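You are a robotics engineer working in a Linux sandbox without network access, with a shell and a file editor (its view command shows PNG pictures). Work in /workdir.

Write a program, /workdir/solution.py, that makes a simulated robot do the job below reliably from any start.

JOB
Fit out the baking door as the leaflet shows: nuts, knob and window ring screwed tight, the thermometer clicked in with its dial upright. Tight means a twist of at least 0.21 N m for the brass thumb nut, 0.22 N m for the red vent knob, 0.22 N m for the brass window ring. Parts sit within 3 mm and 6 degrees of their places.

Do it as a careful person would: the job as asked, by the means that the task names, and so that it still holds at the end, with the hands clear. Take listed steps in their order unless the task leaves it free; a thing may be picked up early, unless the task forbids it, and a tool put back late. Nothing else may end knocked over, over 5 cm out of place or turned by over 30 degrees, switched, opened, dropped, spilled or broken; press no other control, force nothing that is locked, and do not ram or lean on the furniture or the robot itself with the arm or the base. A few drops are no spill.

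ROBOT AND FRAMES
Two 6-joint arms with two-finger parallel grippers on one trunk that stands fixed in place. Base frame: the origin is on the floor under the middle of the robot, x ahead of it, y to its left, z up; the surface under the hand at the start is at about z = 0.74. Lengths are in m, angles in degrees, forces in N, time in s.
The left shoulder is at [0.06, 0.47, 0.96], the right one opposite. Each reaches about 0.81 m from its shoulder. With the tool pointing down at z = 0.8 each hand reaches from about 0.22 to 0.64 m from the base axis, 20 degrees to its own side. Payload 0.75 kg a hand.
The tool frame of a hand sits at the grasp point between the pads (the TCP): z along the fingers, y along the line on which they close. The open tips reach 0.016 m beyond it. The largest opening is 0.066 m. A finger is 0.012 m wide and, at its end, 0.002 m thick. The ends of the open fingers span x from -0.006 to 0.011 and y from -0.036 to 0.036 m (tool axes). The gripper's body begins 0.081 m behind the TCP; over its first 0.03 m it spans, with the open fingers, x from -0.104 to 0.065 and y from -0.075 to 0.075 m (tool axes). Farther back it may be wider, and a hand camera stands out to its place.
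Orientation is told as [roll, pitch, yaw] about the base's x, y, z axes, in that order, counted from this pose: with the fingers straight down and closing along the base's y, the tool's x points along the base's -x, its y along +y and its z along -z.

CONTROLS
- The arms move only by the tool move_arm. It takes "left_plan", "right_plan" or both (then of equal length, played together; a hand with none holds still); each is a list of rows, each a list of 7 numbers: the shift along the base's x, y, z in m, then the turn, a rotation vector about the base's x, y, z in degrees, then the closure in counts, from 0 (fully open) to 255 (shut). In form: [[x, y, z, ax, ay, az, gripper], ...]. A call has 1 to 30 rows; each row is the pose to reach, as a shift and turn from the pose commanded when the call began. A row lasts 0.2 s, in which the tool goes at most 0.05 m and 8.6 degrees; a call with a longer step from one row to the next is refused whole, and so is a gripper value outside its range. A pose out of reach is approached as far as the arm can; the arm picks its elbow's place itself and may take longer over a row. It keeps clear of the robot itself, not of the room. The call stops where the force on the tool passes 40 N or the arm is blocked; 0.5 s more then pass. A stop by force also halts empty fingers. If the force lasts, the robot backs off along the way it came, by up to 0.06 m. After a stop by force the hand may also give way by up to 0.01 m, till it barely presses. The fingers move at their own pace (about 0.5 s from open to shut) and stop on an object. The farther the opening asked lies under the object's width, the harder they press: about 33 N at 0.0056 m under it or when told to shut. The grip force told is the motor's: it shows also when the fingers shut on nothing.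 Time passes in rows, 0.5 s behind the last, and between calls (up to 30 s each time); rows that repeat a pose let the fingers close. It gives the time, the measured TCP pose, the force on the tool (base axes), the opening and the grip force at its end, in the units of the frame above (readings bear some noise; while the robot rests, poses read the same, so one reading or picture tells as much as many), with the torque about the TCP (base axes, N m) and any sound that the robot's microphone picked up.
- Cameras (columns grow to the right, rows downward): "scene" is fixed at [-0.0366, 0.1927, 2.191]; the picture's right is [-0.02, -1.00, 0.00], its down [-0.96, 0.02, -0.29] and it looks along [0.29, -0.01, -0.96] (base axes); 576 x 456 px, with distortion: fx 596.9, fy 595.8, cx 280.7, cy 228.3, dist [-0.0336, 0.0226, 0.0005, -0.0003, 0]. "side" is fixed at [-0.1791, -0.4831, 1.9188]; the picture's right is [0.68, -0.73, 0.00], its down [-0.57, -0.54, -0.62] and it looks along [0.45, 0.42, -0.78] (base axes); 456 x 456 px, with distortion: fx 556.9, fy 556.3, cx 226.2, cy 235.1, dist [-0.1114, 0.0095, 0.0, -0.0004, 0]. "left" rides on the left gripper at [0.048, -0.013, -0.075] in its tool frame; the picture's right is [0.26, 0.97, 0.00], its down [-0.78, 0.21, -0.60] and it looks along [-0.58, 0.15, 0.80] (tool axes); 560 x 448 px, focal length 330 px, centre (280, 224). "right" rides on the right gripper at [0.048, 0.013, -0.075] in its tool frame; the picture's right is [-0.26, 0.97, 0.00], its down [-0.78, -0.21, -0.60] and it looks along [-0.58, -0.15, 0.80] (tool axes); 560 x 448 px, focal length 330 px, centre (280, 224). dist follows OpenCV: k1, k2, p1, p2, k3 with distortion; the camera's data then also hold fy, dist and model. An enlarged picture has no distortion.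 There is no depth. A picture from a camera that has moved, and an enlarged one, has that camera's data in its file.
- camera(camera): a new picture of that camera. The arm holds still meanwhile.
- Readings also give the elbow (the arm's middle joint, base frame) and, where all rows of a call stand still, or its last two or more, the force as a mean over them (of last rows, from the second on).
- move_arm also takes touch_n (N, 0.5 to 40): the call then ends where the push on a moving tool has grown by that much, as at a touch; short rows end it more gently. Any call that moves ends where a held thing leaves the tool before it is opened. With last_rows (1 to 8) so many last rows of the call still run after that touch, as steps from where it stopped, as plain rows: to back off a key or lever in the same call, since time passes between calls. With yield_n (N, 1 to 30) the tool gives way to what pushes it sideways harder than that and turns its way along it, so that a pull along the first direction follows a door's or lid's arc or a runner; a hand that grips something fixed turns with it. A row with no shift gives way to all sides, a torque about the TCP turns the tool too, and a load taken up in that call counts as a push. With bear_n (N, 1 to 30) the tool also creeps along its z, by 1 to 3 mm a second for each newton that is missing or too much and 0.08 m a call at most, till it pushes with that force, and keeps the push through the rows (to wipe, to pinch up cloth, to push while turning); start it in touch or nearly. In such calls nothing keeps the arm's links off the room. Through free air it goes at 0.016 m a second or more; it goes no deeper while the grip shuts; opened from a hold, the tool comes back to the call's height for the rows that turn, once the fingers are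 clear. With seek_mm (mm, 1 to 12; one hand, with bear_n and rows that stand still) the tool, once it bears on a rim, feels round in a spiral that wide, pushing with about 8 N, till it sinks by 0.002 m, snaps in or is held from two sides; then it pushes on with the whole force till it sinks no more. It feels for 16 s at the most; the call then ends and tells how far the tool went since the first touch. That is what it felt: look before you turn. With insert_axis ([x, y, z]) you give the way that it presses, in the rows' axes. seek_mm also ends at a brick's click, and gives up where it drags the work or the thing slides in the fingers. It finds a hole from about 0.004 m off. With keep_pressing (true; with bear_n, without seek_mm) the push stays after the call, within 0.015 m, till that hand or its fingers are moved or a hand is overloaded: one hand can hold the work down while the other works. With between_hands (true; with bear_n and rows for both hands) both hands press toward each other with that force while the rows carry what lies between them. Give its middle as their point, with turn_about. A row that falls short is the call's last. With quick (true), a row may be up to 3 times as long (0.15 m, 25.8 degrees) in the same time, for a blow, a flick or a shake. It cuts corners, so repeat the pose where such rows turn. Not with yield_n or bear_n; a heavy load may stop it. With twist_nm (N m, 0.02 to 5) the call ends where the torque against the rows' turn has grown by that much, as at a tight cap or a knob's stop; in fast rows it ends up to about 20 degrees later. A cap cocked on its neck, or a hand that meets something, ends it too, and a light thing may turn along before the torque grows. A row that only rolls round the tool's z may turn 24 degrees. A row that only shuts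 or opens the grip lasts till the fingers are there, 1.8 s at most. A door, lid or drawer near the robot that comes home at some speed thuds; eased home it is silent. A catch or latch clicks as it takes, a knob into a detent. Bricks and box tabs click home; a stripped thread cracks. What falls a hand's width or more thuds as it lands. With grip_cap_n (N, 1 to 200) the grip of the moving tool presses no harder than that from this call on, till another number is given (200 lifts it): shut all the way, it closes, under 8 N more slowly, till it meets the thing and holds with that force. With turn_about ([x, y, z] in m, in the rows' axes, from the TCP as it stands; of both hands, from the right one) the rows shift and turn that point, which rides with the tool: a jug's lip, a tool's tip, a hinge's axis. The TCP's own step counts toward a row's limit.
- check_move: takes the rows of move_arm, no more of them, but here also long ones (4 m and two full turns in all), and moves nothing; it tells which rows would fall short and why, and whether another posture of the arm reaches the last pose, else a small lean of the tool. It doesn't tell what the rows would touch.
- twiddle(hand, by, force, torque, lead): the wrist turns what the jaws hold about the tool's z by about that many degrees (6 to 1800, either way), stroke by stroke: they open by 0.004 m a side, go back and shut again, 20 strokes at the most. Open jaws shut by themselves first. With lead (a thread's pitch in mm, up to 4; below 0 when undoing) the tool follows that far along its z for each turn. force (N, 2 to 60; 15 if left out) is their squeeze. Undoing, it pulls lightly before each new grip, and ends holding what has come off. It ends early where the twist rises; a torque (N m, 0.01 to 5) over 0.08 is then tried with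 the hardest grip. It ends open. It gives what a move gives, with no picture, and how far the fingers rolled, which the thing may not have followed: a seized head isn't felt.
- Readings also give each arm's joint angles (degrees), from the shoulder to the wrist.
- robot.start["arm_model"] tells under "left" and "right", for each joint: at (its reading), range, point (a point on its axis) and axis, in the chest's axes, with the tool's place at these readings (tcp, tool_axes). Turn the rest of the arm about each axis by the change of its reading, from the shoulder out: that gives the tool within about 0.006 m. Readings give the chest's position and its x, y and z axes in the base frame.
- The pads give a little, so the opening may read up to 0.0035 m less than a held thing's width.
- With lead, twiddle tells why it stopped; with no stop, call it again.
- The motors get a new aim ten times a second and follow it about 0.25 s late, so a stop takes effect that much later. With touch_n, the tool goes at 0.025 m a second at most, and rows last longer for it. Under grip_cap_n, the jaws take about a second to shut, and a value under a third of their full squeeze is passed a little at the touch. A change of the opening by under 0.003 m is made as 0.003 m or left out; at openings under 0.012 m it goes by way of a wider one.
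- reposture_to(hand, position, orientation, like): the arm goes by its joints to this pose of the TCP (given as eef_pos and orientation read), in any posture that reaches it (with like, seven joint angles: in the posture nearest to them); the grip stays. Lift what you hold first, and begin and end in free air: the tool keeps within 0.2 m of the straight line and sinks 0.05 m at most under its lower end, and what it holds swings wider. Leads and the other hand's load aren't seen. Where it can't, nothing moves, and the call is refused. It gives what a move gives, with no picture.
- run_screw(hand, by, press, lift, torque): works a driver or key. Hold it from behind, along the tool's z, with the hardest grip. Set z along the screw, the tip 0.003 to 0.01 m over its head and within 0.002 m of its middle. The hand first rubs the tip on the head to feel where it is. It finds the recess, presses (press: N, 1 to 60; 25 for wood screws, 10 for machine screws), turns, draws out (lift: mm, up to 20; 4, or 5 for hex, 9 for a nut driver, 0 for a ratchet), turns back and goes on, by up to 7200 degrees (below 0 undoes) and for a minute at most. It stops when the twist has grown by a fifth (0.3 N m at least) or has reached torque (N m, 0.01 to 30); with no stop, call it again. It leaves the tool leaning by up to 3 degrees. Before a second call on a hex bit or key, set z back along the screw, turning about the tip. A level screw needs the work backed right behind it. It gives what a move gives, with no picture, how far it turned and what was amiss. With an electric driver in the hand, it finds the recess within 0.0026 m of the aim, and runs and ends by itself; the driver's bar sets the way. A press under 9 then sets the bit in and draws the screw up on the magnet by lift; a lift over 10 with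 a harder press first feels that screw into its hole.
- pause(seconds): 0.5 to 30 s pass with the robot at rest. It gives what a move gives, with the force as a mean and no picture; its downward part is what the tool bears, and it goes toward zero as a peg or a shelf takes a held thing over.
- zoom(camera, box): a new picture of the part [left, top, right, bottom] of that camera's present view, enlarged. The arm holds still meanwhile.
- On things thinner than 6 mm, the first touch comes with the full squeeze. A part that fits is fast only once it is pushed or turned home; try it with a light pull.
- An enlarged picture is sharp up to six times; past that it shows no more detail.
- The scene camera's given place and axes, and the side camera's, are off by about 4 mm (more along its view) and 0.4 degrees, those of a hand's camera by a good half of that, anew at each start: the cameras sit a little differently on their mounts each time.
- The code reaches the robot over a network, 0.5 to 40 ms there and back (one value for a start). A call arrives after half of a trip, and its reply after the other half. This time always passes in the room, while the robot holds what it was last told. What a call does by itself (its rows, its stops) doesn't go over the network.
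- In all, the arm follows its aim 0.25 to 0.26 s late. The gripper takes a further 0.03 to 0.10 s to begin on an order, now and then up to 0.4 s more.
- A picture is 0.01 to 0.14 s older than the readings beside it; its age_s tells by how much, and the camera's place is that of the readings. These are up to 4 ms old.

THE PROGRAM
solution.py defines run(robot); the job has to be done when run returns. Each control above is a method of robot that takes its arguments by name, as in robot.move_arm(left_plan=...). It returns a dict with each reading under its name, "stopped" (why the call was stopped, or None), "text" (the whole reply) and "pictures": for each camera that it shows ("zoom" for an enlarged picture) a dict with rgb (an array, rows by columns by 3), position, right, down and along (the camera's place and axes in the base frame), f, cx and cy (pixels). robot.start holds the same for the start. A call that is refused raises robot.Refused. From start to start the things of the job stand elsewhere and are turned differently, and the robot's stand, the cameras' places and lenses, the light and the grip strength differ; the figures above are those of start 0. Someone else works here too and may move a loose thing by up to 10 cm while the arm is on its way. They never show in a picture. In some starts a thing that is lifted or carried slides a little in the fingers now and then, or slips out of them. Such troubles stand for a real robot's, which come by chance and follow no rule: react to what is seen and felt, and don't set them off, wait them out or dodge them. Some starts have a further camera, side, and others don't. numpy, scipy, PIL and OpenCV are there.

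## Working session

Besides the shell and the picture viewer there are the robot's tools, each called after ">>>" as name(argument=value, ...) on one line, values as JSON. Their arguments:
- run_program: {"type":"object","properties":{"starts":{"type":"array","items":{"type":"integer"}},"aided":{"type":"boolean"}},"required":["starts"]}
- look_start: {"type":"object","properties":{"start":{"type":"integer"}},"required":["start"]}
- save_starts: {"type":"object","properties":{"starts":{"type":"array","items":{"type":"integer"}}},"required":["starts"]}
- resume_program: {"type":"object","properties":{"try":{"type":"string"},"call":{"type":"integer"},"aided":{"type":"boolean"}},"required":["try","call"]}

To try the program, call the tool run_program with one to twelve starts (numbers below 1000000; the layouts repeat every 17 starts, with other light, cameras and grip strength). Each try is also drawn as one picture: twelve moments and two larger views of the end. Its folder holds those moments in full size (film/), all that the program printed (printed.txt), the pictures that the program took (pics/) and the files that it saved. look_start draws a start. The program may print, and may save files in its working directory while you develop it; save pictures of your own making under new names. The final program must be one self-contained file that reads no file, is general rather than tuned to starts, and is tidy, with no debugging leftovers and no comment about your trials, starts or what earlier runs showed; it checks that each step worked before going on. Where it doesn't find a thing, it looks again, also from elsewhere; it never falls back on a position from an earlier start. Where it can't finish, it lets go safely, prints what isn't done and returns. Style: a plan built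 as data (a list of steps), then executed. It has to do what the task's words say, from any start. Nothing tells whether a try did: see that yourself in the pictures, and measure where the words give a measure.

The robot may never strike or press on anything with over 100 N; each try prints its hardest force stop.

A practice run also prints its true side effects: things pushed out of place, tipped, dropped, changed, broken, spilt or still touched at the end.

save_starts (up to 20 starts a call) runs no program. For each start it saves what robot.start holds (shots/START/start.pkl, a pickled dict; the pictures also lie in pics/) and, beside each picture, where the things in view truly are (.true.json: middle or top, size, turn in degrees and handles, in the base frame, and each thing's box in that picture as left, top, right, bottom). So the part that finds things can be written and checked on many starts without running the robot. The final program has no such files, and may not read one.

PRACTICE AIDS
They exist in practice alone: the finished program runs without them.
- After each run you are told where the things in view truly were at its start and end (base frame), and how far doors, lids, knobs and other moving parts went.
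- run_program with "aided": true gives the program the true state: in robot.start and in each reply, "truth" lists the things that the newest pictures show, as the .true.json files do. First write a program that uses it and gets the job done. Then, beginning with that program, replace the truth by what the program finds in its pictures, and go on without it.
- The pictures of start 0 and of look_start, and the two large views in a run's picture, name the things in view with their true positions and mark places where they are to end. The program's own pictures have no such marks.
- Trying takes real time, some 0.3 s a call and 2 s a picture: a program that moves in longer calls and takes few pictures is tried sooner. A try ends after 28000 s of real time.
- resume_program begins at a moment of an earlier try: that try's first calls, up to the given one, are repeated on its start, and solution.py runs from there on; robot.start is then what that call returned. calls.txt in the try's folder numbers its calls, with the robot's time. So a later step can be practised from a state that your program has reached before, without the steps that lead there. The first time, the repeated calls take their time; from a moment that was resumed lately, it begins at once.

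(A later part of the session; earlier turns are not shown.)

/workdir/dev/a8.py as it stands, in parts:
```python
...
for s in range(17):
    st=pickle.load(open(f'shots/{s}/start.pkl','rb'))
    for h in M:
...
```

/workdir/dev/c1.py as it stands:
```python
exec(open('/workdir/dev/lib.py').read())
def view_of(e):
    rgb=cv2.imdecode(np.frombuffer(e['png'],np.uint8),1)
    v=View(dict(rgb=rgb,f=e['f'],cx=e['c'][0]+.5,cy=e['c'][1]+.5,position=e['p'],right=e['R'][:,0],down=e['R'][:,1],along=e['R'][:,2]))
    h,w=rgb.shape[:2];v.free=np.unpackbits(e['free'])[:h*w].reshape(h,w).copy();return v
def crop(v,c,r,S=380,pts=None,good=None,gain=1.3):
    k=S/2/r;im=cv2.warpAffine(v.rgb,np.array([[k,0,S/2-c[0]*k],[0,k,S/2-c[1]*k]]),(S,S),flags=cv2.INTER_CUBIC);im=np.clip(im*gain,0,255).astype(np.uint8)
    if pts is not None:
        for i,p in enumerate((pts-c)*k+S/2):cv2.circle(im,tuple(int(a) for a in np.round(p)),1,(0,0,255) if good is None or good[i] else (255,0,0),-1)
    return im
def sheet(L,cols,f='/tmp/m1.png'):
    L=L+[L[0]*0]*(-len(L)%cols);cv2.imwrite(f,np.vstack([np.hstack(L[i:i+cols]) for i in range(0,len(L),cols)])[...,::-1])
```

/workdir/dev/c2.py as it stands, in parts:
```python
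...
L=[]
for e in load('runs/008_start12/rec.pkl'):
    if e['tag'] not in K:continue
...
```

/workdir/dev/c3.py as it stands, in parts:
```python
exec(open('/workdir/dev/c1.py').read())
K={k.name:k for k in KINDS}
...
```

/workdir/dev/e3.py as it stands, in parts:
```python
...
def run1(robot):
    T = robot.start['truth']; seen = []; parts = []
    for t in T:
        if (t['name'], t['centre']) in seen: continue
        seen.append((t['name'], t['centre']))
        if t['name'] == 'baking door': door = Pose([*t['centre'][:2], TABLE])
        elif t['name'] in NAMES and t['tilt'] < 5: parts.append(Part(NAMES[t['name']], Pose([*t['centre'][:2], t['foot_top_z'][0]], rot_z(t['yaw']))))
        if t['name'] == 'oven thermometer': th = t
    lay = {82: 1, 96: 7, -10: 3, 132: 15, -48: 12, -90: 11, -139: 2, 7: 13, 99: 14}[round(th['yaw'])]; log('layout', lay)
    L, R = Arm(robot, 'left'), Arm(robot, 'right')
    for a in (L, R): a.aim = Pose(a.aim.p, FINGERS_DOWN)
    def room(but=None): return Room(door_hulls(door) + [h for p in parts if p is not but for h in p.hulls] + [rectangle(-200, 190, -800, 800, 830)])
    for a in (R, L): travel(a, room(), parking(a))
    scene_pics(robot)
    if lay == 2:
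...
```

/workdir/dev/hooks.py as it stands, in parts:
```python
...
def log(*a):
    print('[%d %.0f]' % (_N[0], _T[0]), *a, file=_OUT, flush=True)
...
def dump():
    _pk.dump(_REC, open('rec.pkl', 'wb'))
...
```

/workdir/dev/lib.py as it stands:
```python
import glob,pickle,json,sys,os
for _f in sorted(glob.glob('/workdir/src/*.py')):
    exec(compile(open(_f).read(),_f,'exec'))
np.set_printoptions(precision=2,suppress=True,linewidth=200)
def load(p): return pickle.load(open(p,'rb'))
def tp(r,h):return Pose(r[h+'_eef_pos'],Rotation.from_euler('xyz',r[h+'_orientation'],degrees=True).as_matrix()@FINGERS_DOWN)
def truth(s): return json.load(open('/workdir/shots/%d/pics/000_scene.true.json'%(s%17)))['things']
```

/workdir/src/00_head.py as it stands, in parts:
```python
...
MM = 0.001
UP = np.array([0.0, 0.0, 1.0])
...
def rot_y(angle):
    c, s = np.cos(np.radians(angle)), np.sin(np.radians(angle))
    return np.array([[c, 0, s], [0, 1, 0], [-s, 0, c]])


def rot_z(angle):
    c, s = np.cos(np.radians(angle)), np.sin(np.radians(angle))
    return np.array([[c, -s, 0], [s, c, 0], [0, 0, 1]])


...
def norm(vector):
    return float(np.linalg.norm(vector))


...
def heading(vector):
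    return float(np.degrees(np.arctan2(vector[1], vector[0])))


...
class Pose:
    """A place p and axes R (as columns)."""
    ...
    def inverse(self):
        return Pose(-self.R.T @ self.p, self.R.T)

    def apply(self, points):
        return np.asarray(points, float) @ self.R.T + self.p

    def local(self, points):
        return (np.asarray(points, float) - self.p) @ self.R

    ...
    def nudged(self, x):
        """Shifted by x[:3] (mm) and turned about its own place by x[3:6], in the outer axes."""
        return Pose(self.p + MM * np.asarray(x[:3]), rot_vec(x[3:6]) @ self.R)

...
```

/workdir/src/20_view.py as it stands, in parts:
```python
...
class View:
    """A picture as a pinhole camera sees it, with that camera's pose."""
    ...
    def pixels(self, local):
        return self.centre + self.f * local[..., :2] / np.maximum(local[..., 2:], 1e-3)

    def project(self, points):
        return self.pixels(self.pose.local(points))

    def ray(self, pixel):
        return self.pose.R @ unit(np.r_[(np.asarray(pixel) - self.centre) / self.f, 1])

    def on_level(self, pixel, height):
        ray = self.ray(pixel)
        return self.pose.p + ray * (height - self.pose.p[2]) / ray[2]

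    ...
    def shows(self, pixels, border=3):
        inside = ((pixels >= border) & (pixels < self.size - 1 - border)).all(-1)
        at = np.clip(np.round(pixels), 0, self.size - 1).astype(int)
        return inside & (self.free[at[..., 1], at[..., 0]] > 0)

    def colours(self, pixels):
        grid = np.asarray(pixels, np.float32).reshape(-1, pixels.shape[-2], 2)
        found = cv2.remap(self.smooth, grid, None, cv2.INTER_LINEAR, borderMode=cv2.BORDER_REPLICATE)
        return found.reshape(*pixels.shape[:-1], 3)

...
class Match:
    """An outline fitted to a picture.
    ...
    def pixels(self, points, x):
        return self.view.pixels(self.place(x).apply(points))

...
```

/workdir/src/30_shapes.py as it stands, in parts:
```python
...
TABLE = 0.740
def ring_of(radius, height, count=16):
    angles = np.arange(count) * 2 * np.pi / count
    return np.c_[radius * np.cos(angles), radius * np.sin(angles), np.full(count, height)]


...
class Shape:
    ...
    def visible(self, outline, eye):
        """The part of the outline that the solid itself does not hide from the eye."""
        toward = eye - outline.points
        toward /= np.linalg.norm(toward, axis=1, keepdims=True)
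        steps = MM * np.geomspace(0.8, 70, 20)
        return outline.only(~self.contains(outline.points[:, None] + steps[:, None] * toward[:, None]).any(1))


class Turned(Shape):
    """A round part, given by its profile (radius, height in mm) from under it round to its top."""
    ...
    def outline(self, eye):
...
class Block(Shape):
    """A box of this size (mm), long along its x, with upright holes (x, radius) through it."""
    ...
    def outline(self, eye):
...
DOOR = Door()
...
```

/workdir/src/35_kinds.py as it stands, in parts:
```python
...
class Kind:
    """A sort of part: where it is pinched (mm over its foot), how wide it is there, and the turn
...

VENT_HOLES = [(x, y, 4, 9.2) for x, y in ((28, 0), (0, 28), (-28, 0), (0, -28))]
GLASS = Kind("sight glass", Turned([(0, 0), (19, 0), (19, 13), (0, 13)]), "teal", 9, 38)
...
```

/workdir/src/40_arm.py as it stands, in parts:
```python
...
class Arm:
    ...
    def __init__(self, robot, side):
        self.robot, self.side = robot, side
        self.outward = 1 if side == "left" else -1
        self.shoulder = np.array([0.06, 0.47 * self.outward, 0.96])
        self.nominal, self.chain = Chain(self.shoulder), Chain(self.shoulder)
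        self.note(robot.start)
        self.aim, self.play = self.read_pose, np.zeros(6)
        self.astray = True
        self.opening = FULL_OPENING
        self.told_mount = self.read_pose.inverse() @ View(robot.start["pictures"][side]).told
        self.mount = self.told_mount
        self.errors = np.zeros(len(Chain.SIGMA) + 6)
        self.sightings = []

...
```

View /tmp/m1.png

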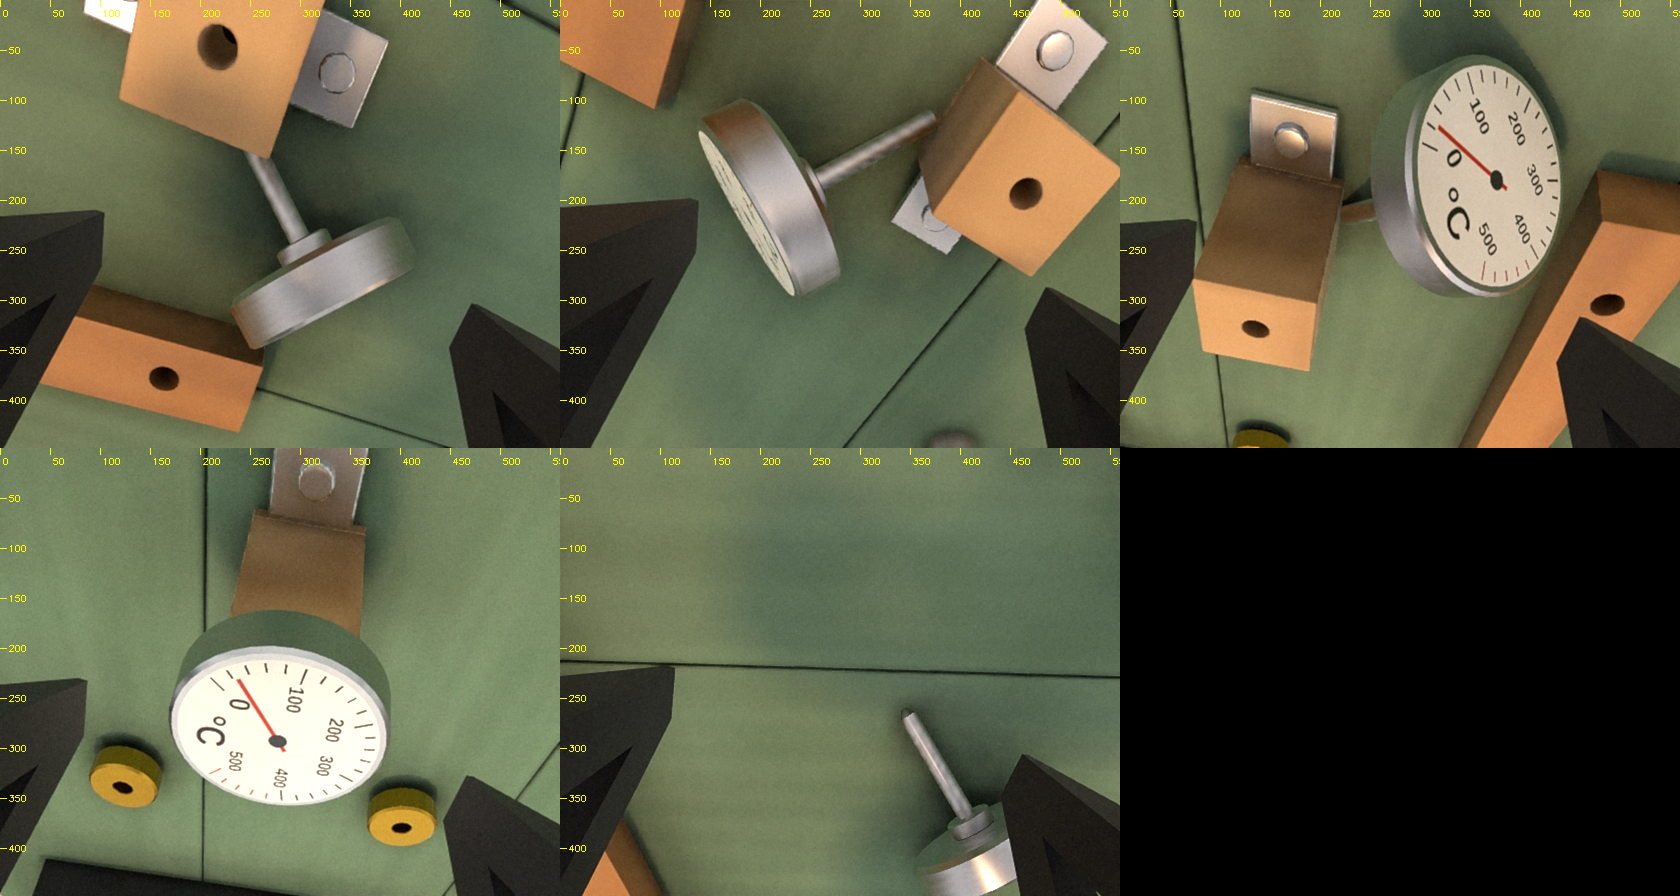

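```bash
cd /workdir; export OMP_NUM_THREADS=1 OPENBLAS_NUM_THREADS=1; python3 - <<'E'
s=open('src/30_shapes.py').read()
s=s.replace("steps = MM * np.geomspace(0.8, 70, 20)","steps = MM * np.r_[0.8, 1.3, np.arange(2, 60, 2)]")
open('src/30_shapes.py','w').write(s)
exec(open('/workdir/dev/c1.py').read())
E={e['n']:view_of(e) for e in load('runs/008_start12/rec.pkl') if e['tag']=='thermo'}
def tri(obs):
    A=0;b=0
    for v,p in obs:d=v.ray(p);M=np.eye(3)-np.outer(d,d);A=A+M;b=b+M@v.pose.p
    x=np.linalg.solve(A,b);return x,[norm(v.project(x)-p) for v,p in obs]
h,r=tri([(E[54],(217,46)),(E[58],(466,193)),(E[63],(135,328))]);print('hole',h*1e3,r)
for n,ps in((54,[(120,98),(270,158)]),(58,[(455,95),(560,174),(471,276),(375,213)]),(63,[(74,279),(197,305),(189,371),(83,351)])):print(n,np.array([E[n].on_level(p,h[2])-h for p in ps]).round(4)[:,:2].ravel()*1e3)
print('plate',[(E[54].on_level(p,.743)-h)[:2]*1e3 for p in((387,42),(352,126))],[(E[63].on_level(p,.743)-h)[:2]*1e3 for p in((131,93),(217,110))])
F={e['n']:view_of(e) for e in load('runs/008_start11/rec.pkl') if e['tag']=='thermo'}
def hub(v,g):
    y,x=np.mgrid[:448,:560];m=(np.hypot(x-g[0],y-g[1])<16)&(v.rgb.max(2)<75);return np.array([x[m].mean(),y[m].mean()])
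o=[(F[27],hub(F[27],(284,226))),(F[30],hub(F[30],(274,215))),(F[34],hub(F[34],(277,293)))];c,r=tri(o);print('hub',c*1e3,r)
for v,_ in o:
    a=np.radians(np.arange(0,360,1));R=np.arange(0,30,.25)*MM
    P=c+np.stack([np.outer(np.cos(a),R),np.outer(np.sin(a),R),np.zeros((360,len(R)))],-1);col=v.colours(v.project(P))
    red=(col[...,0]-col[...,1])[:,24:70].mean(1);print('needle',red.argmax(),'radial',np.median(col[...,1],0)[84:116].round().astype(int))
    g=col[:,90:97,1].mean(1);g=np.median(g)-g;print('ticks',[i for i in range(360) if g[i]>8 and g[i]>=g[i-1] and g[i]>g[(i+1)%360]])
def mk(x):
    t,s,a,c,b,e,f,g=x;return Turned([(0,0),(s,t),(s,a),(c,a),(c,b),(27-g,b),(27,b+g+.01),(27,65-e),(27-f,65),(0,65)])
P=Pose([.3775,.4895,.7395],rot_z(50)@rot_y(64));x=np.array([2,2.8,44,6.5,49,1.5,2,0.])
def fit(x,P,reaches):
    sh=mk(x)
    for r in reaches:
        H=np.diag([.01]*3+[.1]*3);g=0;sc=0;ms=[]
        for v in E.values():
            m=Match(v,sh.outline(P.local(v.pose.p)),lambda y:v.pose.inverse()@P.nudged(y),[2,2,2,2,2,2],(r,),faint=4);H=H+m.information;g=g+(m.information+np.eye(6)/4)@m.x
        P=P.nudged(np.linalg.solve(H,g))
    for v in E.values():
        m=Match(v,sh.outline(P.local(v.pose.p)),lambda y:v.pose.inverse()@P.nudged(y),[.3,.3,.3,.05,.05,.05],(3,3),faint=4);sc+=np.mean(np.exp(-.5*(m.miss/1.2)**2)*(m.miss<2.5));ms.append(m)
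    return sc/3,P,ms
s,P,ms=fit(x,P,(14,10,8,6,4,3))
for step in(1,.5,.25):
  for i in range(len(x)):
    for sg in(1,-1):
        while 1:
            y=x.copy();y[i]+=sg*step
            if y[i]<0:break
            t,Q,m2=fit(y,P,(4,3))
            if t>s+.002:s,x,P,ms=t,y,Q,m2
            else:break
print(s,x,P.p*1e3,P.tilt,heading(P.R[:,2]),P.apply([0,0,.0325]))
sheet([crop(v,v.project(P.apply([0,0,.04])),150,520,m.pixels(m.rows[:,:3],m.x),m.good) for v,m in zip(E.values(),ms)],3)
E
```

```text
hole [360.65 484.92 790.53] [1.5285321854962592, 1.5681491844155069, 0.6092921685881223]
54 [ 15.8 -15.1  15.5  16.7]
58 [ 15.7 -14.8 -15.7 -15.  -15.9  15.4  15.   14.8]
63 [-15.   15.5  16.4  15.2  16.3 -16.2 -15.5 -16.3]
plate [array([-10.89,  37.73]), array([10.99, 37.9 ])] [array([-11.19,  37.5 ]), array([11.69, 38.51])]
hub [460.8  486.11 813.27] [0.6375068862599258, 1.2911421734617279, 0.8311311123205868]
needle 121 radial [170 170 170 171 171 171 171 171 171 172 172 172 170 161 145 135 134 136 132 113 100  95  98 100 101 101 102 102 103 103 104 104]
ticks [5, 16, 27, 38, 48, 59, 70, 81, 91, 102, 113, 124, 135, 225, 236, 247, 258, 269, 279, 290, 301, 312, 322, 333, 344, 354]
needle 123 radial [202 202 202 202 202 202 202 202 204 203 206 206 196 179 164 154 149 145 127 115 104  96  95  95  94  95  95  96  97  97  98  98]
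ticks [5, 16, 27, 39, 49, 60, 67, 71, 76, 82, 86, 93, 97, 100, 104, 111, 114, 125, 131, 136, 224, 235, 246, 257, 268, 278, 289, 300, 308, 311, 314, 318, 322, 326, 333, 336, 343, 354]
needle 120 radial [206 206 205 206 206 206 206 206 205 206 206 204 201 193 183 177 174 173 171 148 121 112 109 109 109 109 108 107 102  97  98  99]
ticks [5, 16, 27, 38, 48, 59, 70, 78, 81, 88, 91, 94, 99, 102, 106, 109, 113, 118, 124, 134, 225, 236, 247, 258, 269, 280, 290, 301, 312, 323, 333, 344, 355]
0.68559184082814 [ 2.5   2.8  44.5   6.5  50.    1.5   2.75  0.  ] [376.53 487.93 744.06] 66.36493415155428 50.86241774320529 [0.4  0.51 0.76]
```

View /tmp/m1.png

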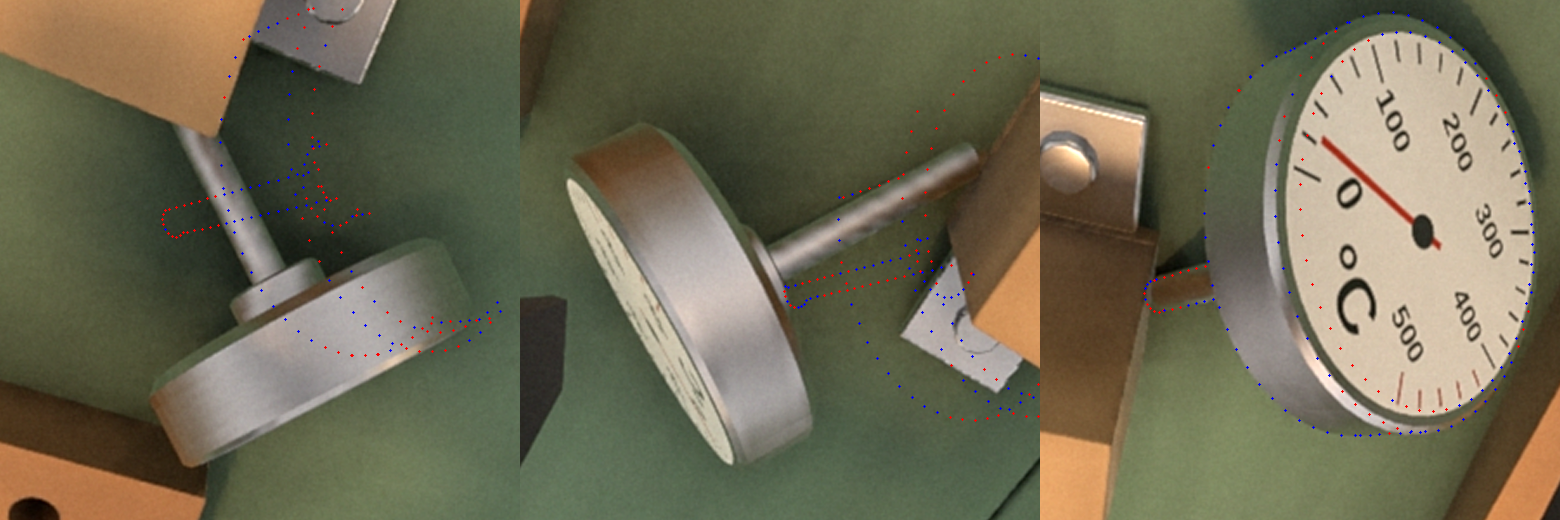

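```bash
cd /workdir; export OMP_NUM_THREADS=1 OPENBLAS_NUM_THREADS=1
python3 - <<'E'
import re
s=open('src/35_kinds.py').read()
a=s.index('VENT_HOLES');b=s.index('KINDS = ')
s=s[:a]+'''VENT_HOLES = [(x, y, 4, 9.6) for x, y in ((28, 0), (0, 28), (-28, 0), (0, -28))]
GLASS = Kind("sight glass", Turned([(0, 0), (17.7, 0), (19, 1.2), (19, 13), (0, 13)]), "teal", 9, 38)
BUSH = Kind("bush", Turned([(3.5, 0), (8.5, 0), (8.5, 16), (14, 16), (14, 28), (5.4, 28), (3.5, 26.4)]), "white", 21.5, 28)
RING = Kind("window ring", Turned([(24.3, 0), (27.6, 0), (27.6, 22.8), (26.6, 24), (14.9, 24), (14.9, 20.8), (24.3, 20.8)]),
            "brass", 12, 56)
THERMOMETER = Kind("thermometer", Turned([(0, 0), (1.5, 0), (2.8, 2.5), (2.8, 44), (6.6, 44), (6.6, 50), (27, 50),
                                          (27, 63.4), (24.3, 65), (0, 65)]), "white", 57, 54)
SPACER = Kind("spacer", Turned([(4.5, 1.2), (5.8, 0), (12, 0), (12, 36), (5.8, 36), (4.5, 34.8)]), "white", 24, 24, count=2)
BAR = Kind("handle bar", Block((210, 30, 22), [(-75, 4.5), (75, 4.5)]), "wood", 10, 30, period=180)
NUT = Kind("thumb nut", Turned([(4.6, 0), (7, 0), (7, 5), (14.8, 5), (14.8, 14.5), (13.9, 16), (4.6, 16)]), "brass", 9, 30, count=2)
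DISC = Kind("vent disc", Turned([(4.5, 0), (44, 0), (44, 4), (13, 4), (13, 18), (4.5, 18)], VENT_HOLES), "white", 10, 26, period=90)
COLLAR = Kind("collar", Turned([(4.5, 1.2), (5.7, 0), (9.5, 0), (9.5, 16), (5.7, 16), (4.5, 14.8)]), "brass", 7.5, 19)
KNOB = Kind("vent knob", Turned([(4.3, 0), (7, 0), (7, 6.5), (17.8, 6.5), (17.8, 18), (14.8, 21), (0, 21)]), "red", 11, 36)
'''+s[b:]
open('src/35_kinds.py','w').write(s)
exec(open('/workdir/dev/c1.py').read())
import collections
S=collections.defaultdict(list)
for s in range(17):
    st=load(f'shots/{s}/start.pkl');v=View(st['pictures']['scene']);T=truth(s)
    pts=np.array([[x,y,.74] for x in np.arange(.25,.8,.01) for y in np.arange(-.4,.6,.01)]);c=v.colours(v.project(pts)[None])[0];g=c[(c[:,1]>1.1*c[:,0])&(c[:,1]>1.1*c[:,2])];t=np.median(g,0)
    lg=lambda c:np.array([np.log(c[...,0]/c[...,1]),np.log(c[...,2]/c[...,1]),np.log(c[...,1])]).T
    d=lg(g)-lg(t);print(s,round(v.f),v.pose.p.round(2),'table',t.round(),lg(t)[:2],'pct',np.percentile(d,[2,98],axis=0).T.ravel(),[ (np.round(x['centre'][:2],2).tolist(),x['yaw']) for x in T if 'leaf' in x['name']][:1])
for s in (1,2,3,11,12,13):
    P=[p for t,p in load(f'runs/008_start{s}/pics.pkl')]
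    for p in P:p['rgb']=cv2.imdecode(np.frombuffer(p['rgb'],np.uint8),1)
    V=[View(p) for p in P[1:]];T=truth(s)
    v=View(P[0]);c=v.colours(v.project(pts)[None])[0];t=np.median(c[(c[:,1]>1.1*c[:,0])&(c[:,1]>1.1*c[:,2])],0)
    for x in T:
        if x['tilt']>5 or 'leaf' in x['name']:continue
        r=x['size'][1]/2*.7 if 'bar' in x['name'] else min(x['size'][:2])/2*.75
        q=ring_of(r,x['foot_top_z'][1] if 'door' not in x['name'] else .772,24)+[*x['centre'][:2],0]
        for v in V:
            if v.shows(v.project(q)).all():
                S[x['name']].append(np.median(lg(v.colours(v.project(q)[None])[0]+1)-lg(t),0));break
for k,v in S.items():print(k,np.min(v,0),np.median(v,0),np.max(v,0))
E
```

```text
0 597 [-0.04  0.19  2.19] table [ 83. 100.  76.] [-0.19 -0.28] pct [-0.04  0.07 -0.04  0.07 -0.38  0.15] []
1 420 [0.15 0.37 1.93] table [108. 120.  88.] [-0.1  -0.31] pct [-0.03  0.01 -0.02  0.04 -0.25  0.14] []
2 434 [ 0.63 -0.13  1.87] table [ 99. 114.  82.] [-0.14 -0.32] pct [-0.03  0.04 -0.04  0.04 -0.21  0.09] []
3 399 [0.46 0.2  1.92] table [ 94. 107.  80.] [-0.13 -0.29] pct [-0.03  0.03 -0.04  0.03 -0.2   0.12] [([0.7, 0.12], -93.0)]
4 361 [0.2  0.43 1.88] table [ 89. 102.  76.] [-0.14 -0.29] pct [-0.04  0.04 -0.04  0.04 -0.24  0.14] [([0.76, 0.15], -92.0)]
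5 434 [0.16 0.16 1.95] table [ 88. 107.  79.] [-0.19 -0.3 ] pct [-0.05  0.07 -0.05  0.07 -0.33  0.13] []
6 597 [0.01 0.34 2.22] table [ 99. 117.  85.] [-0.16 -0.31] pct [-0.02  0.05 -0.03  0.03 -0.29  0.09] []
7 437 [ 0.64 -0.18  1.88] table [ 90. 101.  75.] [-0.12 -0.3 ] pct [-0.03  0.03 -0.03  0.04 -0.16  0.12] [([0.76, -0.03], -90.0)]
8 423 [0.14 0.26 1.89] table [ 86. 100.  77.] [-0.15 -0.27] pct [-0.03  0.04 -0.03  0.03 -0.29  0.14] []
9 371 [0.4  0.25 1.94] table [102. 117.  87.] [-0.14 -0.3 ] pct [-0.03  0.04 -0.03  0.04 -0.23  0.09] []
10 363 [0.53 0.13 1.97] table [85. 94. 72.] [-0.1  -0.27] pct [0. 0. 0. 0. 0. 0.] [([0.75, 0.1], -86.0)]
11 480 [0.64 0.03 1.93] table [121. 136.  98.] [-0.11 -0.32] pct [-0.03  0.02 -0.03  0.03 -0.19  0.15] []
12 597 [-0.1   0.01  2.18] table [106. 120.  89.] [-0.13 -0.3 ] pct [-0.04  0.03 -0.04  0.05 -0.2   0.13] []
13 550 [0.03 0.39 2.16] table [101. 117.  86.] [-0.14 -0.31] pct [-0.03  0.04 -0.04  0.03 -0.24  0.12] [([0.75, -0.0], -90.0)]
14 367 [0.2  0.29 1.89] table [ 93. 107.  80.] [-0.14 -0.29] pct [-0.03  0.04 -0.03  0.04 -0.28  0.1 ] []
15 597 [-0.09  0.01  2.19] table [ 95. 107.  75.] [-0.12 -0.35] pct [-0.04  0.02 -0.04  0.06 -0.48  0.13] [([0.77, 0.12], -86.0)]
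16 597 [0.02 0.11 2.23] table [ 96. 112.  84.] [-0.16 -0.3 ] pct [-0.03  0.05 -0.04  0.03 -0.28  0.13] []
long ceramic spacer [-0.   -0.01 -0.33] [ 0.13  0.07 -0.06] [0.21 0.16 0.29]
wooden handle bar [ 0.4  -0.19 -0.14] [ 0.5  -0.18 -0.03] [ 0.51 -0.11  0.02]
steel vent disc [0.12 0.2  0.16] [0.16 0.25 0.35] [0.18 0.29 0.59]
short brass collar [ 0.02 -0.84 -0.81] [ 0.1  -0.17 -0.22] [ 0.37 -0.02 -0.02]
round sight glass [-0.04  0.09  0.02] [-0.03  0.11  0.13] [-0.02  0.15  0.27]
stepped ceramic bush [ 0.07 -0.   -0.19] [ 0.17  0.08 -0.08] [0.21 0.18 0.47]
brass thumb nut [ 0.07 -0.67 -0.62] [ 0.3  -0.46 -0.16] [ 0.41 -0.07  0.36]
red vent knob [ 0.3  -0.04 -0.82] [ 0.84  0.   -0.54] [ 1.06  0.14 -0.3 ]
brass window ring [ 0.13 -0.75 -0.56] [ 0.36 -0.69 -0.19] [ 0.42 -0.16  0.28]
baking door [ 0.24  0.2  -0.64] [ 0.25  0.21 -0.58] [ 0.26  0.21 -0.47]
oven thermometer [0.11 0.21 0.39] [0.11 0.21 0.39] [0.11 0.21 0.39]
```

```bash
cd /workdir; export OMP_NUM_THREADS=1 OPENBLAS_NUM_THREADS=1; cat > src/50_scan.py <<'E'


# ---------------------------------------------------------------------------------- the bench from the fixed camera

FAR_LEFT, CELL, TILE, TILES = np.array([0.88, 0.82]), 0.8 * MM, 460, (2, 4)


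def overview(robot):
    """The bench, pieced together from enlarged pictures and redrawn as if the camera looked straight down."""
    scene = View(robot.start["pictures"]["scene"])
    eye = scene.pose.p
    cy, cx = (FAR_LEFT - eye[:2]) / CELL
    picture = dict(rgb=np.zeros((TILES[0] * TILE, TILES[1] * TILE, 3), np.uint8), f=(eye[2] - TABLE) / CELL, cx=cx, cy=cy,
                   position=eye, right=[0, -1, 0], down=[-1, 0, 0], along=-UP)
    plan = View(picture)
    corners = np.float32([(0, 0), (TILE, 0), (TILE, TILE), (0, TILE)])
    for row, column in np.ndindex(TILES):
        points = np.array([plan.on_level(pixel, TABLE) for pixel in corners + TILE * np.array([column, row])])
        pixels = scene.project(points)
        box = np.r_[np.maximum(pixels.min(0) - 3, 0), np.minimum(pixels.max(0) + 3, scene.size)]
        if (box[2:] - box[:2]).min() > 20:
            tile = View(robot.zoom(camera="scene", box=box.tolist())["pictures"]["zoom"])
            warp = cv2.getPerspectiveTransform(np.float32(tile.project(points)), corners)
            picture["rgb"][row * TILE:(row + 1) * TILE, column * TILE:(column + 1) * TILE] = cv2.warpPerspective(
                tile.rgb, warp, (TILE, TILE), flags=cv2.INTER_CUBIC)
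    return View(picture)
E
cat > dev/c4.py <<'E'
exec(open('/workdir/dev/c1.py').read())
class Fake:
    def __init__(s,n):
        P=[p for t,p in load(f'runs/008_start{n}/pics.pkl')]
        for p in P:p['rgb']=cv2.imdecode(np.frombuffer(p['rgb'],np.uint8),1)
        s.start={'pictures':{'scene':P[0]}};s.V=[View(p) for p in P];s.P=P
    def zoom(s,camera,box):
        v0=s.V[0];b=np.array(box);c=(b[:2]+b[2:])/2;k=900/(b[2:]-b[:2]).max();p=dict(s.P[0],f=v0.f*k,cx=450-(c[0]-v0.centre[0])*k,cy=450-(c[1]-v0.centre[1])*k,dist=None,rgb=np.zeros((900,900,3),np.uint8));w=View(p)
        q=np.float32([(0,0),(900,0),(900,900),(0,900)]);pts=np.array([w.pose.p+w.ray(a) for a in q])
        for v in s.V:
            H=cv2.getPerspectiveTransform(np.float32(v.project(pts)),q);m=cv2.warpPerspective(np.ones(v.rgb.shape[:2],np.float32),H,(900,900))>.999
            p['rgb'][m]=cv2.warpPerspective(v.rgb,H,(900,900),flags=cv2.INTER_CUBIC,borderMode=1)[m]
        return {'pictures':{'zoom':p}}
os.makedirs('plans',exist_ok=True)
L=[]
for n in (1,2,3,11,12,13):
    v=overview(Fake(n));pickle.dump(dict(tag='plan',png=cv2.imencode('.png',v.rgb)[1].tobytes(),f=v.f,c=v.centre,p=v.pose.p,R=v.pose.R,free=np.packbits(v.free)),open(f'plans/{n}.pkl','wb'))
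    L.append(cv2.resize(v.rgb,(780,390),interpolation=cv2.INTER_AREA))
sheet(L,2)
E
python3 dev/c4.py
```

```text
(no output)
```

View /tmp/m1.png

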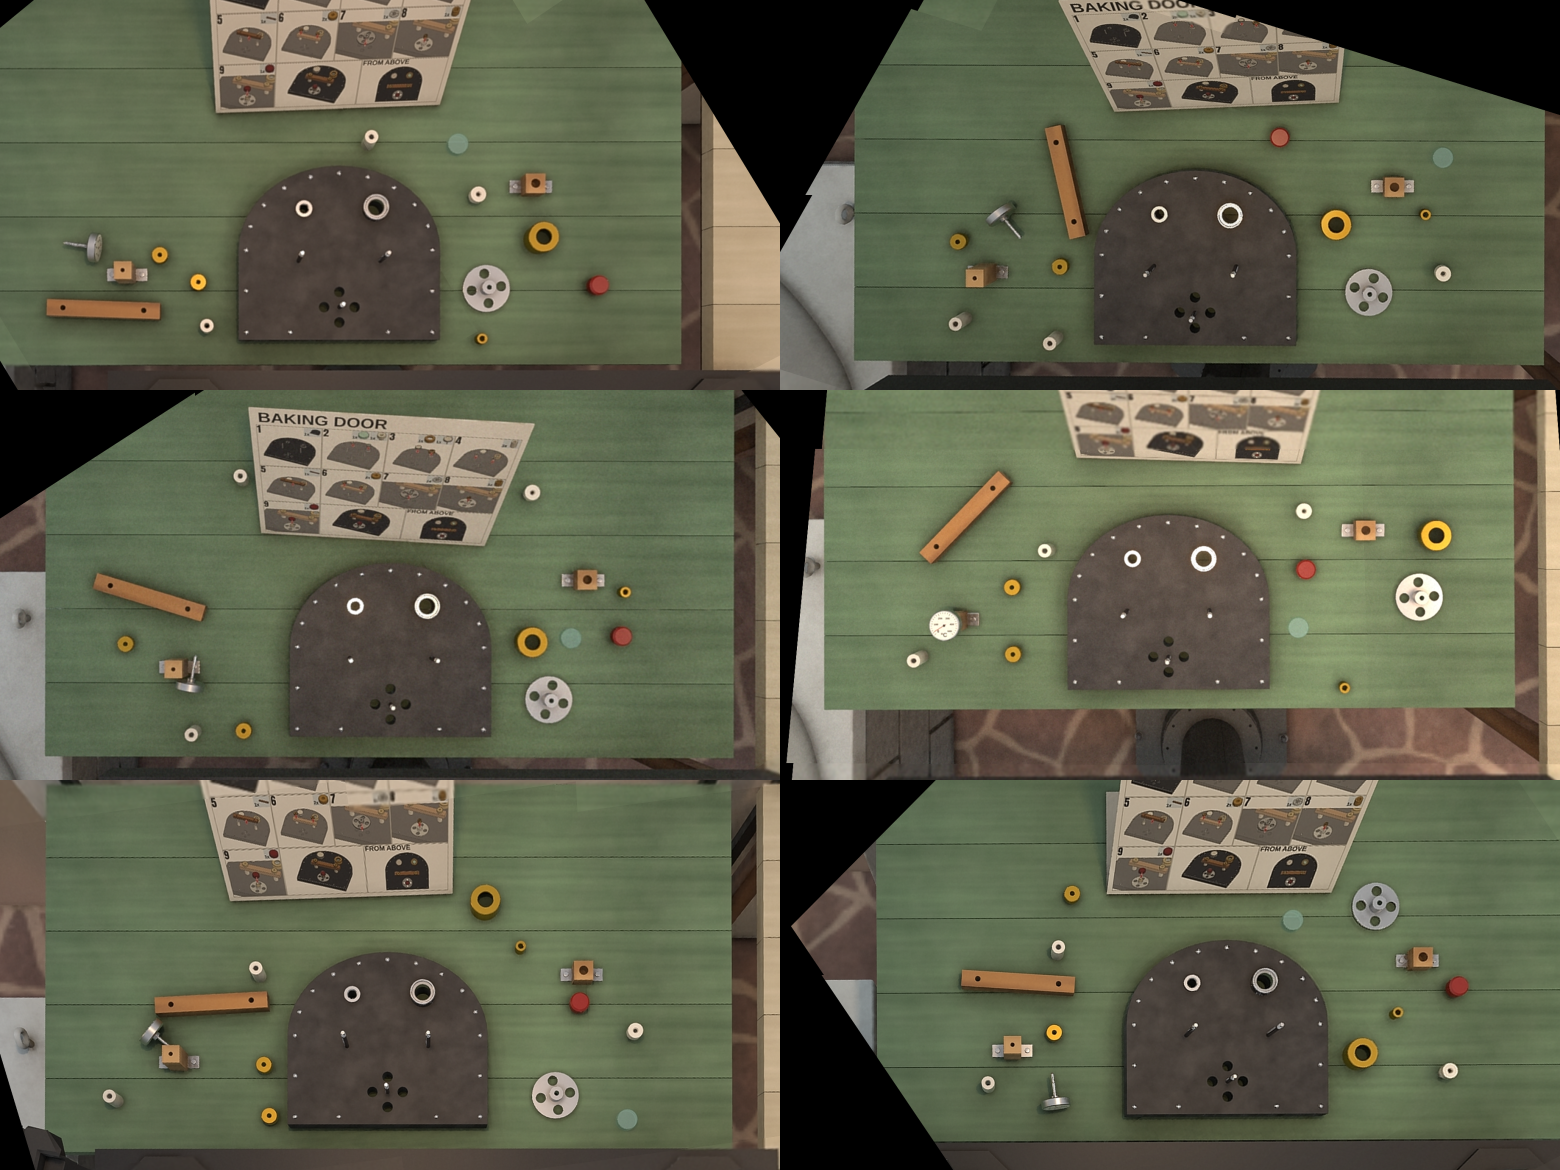

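```bash
cd /workdir; export OMP_NUM_THREADS=1 OPENBLAS_NUM_THREADS=1; python3 - <<'E'
exec(open('/workdir/dev/c1.py').read())
import collections
S=collections.defaultdict(list);L=[]
for n in (1,2,3,11,12,13):
    v=view_of(load(f'plans/{n}.pkl'));c=v.smooth+2
    g=c[(c[...,1]>1.06*c[...,0])&(c[...,1]>1.2*c[...,2])];t=np.median(g[::50],0);l=np.log(c/t);F=np.stack([l[...,0]-l[...,1],l[...,2]-l[...,1],l[...,1]],-1)
    T=truth(n);d=[x for x in T if 'door' in x['name']][0];D=Pose([*d['centre'][:2],TABLE])
    m=Match(v,DOOR.outline,lambda x:v.pose.inverse()@D.nudged(x),[20,20,.1,.01,.01,1],(25,15,8,4,2));D2=D.nudged(m.x);print(n,m.x,m.share)
    for x in T:
        if x['tilt']>5 or 'leaf' in x['name']:continue
        r=x['size'][1]/2*.7 if 'bar' in x['name'] else min(x['size'][:2])/2*.75
        q=(D2@D.inverse()).apply(ring_of(r,x['foot_top_z'][1] if 'door' not in x['name'] else .772,24)+[*x['centre'][:2],0]);u=v.project(q).astype(int)
        S[x['name']].append(np.median(F[u[:,1],u[:,0]],0))
    if n in(2,3,13):L.append(np.clip(128+F[150:,150:1750]*[500,400,120],0,255).astype(np.uint8))
for k,v in S.items():print(k,np.min(v,0),np.median(v,0),np.max(v,0))
sheet([cv2.resize(i,(1040,500),interpolation=cv2.INTER_AREA) for i in L],1)
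E
```

```text
1 [ 1.2  -4.96 -0.   -0.    0.    0.06] 0.828169014084507
2 [ 4.72 -8.    0.01 -0.    0.   -0.23] 0.8174647887323944
3 [-3.42 -3.87  0.   -0.    0.   -0.04] 0.7447887323943662
11 [-11.13  -4.51   0.01   0.     0.     0.2 ] 0.7904225352112677
12 [-12.83  -2.99  -0.01  -0.     0.     0.06] 0.7194366197183097
13 [10.2  -4.62  0.02 -0.   -0.    0.28] 0.7076056338028168
long ceramic spacer [0.11 0.17 0.58] [0.21 0.19 0.63] [0.22 0.2  0.69]
wooden handle bar [ 0.49 -0.2  -0.  ] [ 0.5  -0.19  0.04] [ 0.51 -0.18  0.09]
steel vent disc [0.13 0.22 0.33] [0.17 0.24 0.48] [0.19 0.29 0.59]
short brass collar [ 0.36 -0.74 -0.09] [ 0.37 -0.52  0.2 ] [ 0.42 -0.45  0.31]
round sight glass [-0.04  0.14  0.22] [-0.03  0.15  0.27] [-0.03  0.17  0.3 ]
stepped ceramic bush [0.11 0.17 0.64] [0.21 0.18 0.67] [0.22 0.2  0.68]
brass thumb nut [ 0.37 -0.88  0.11] [ 0.41 -0.77  0.24] [ 0.45 -0.71  0.55]
red vent knob [ 0.7   0.09 -0.69] [ 0.93  0.16 -0.47] [ 1.12  0.19 -0.06]
brass window ring [ 0.34 -0.92  0.17] [ 0.42 -0.86  0.29] [ 0.46 -0.81  0.46]
baking door [ 0.25  0.19 -0.54] [ 0.25  0.2  -0.52] [ 0.26  0.21 -0.48]
oven thermometer [0.12 0.21 0.63] [0.12 0.21 0.63] [0.12 0.21 0.63]
```

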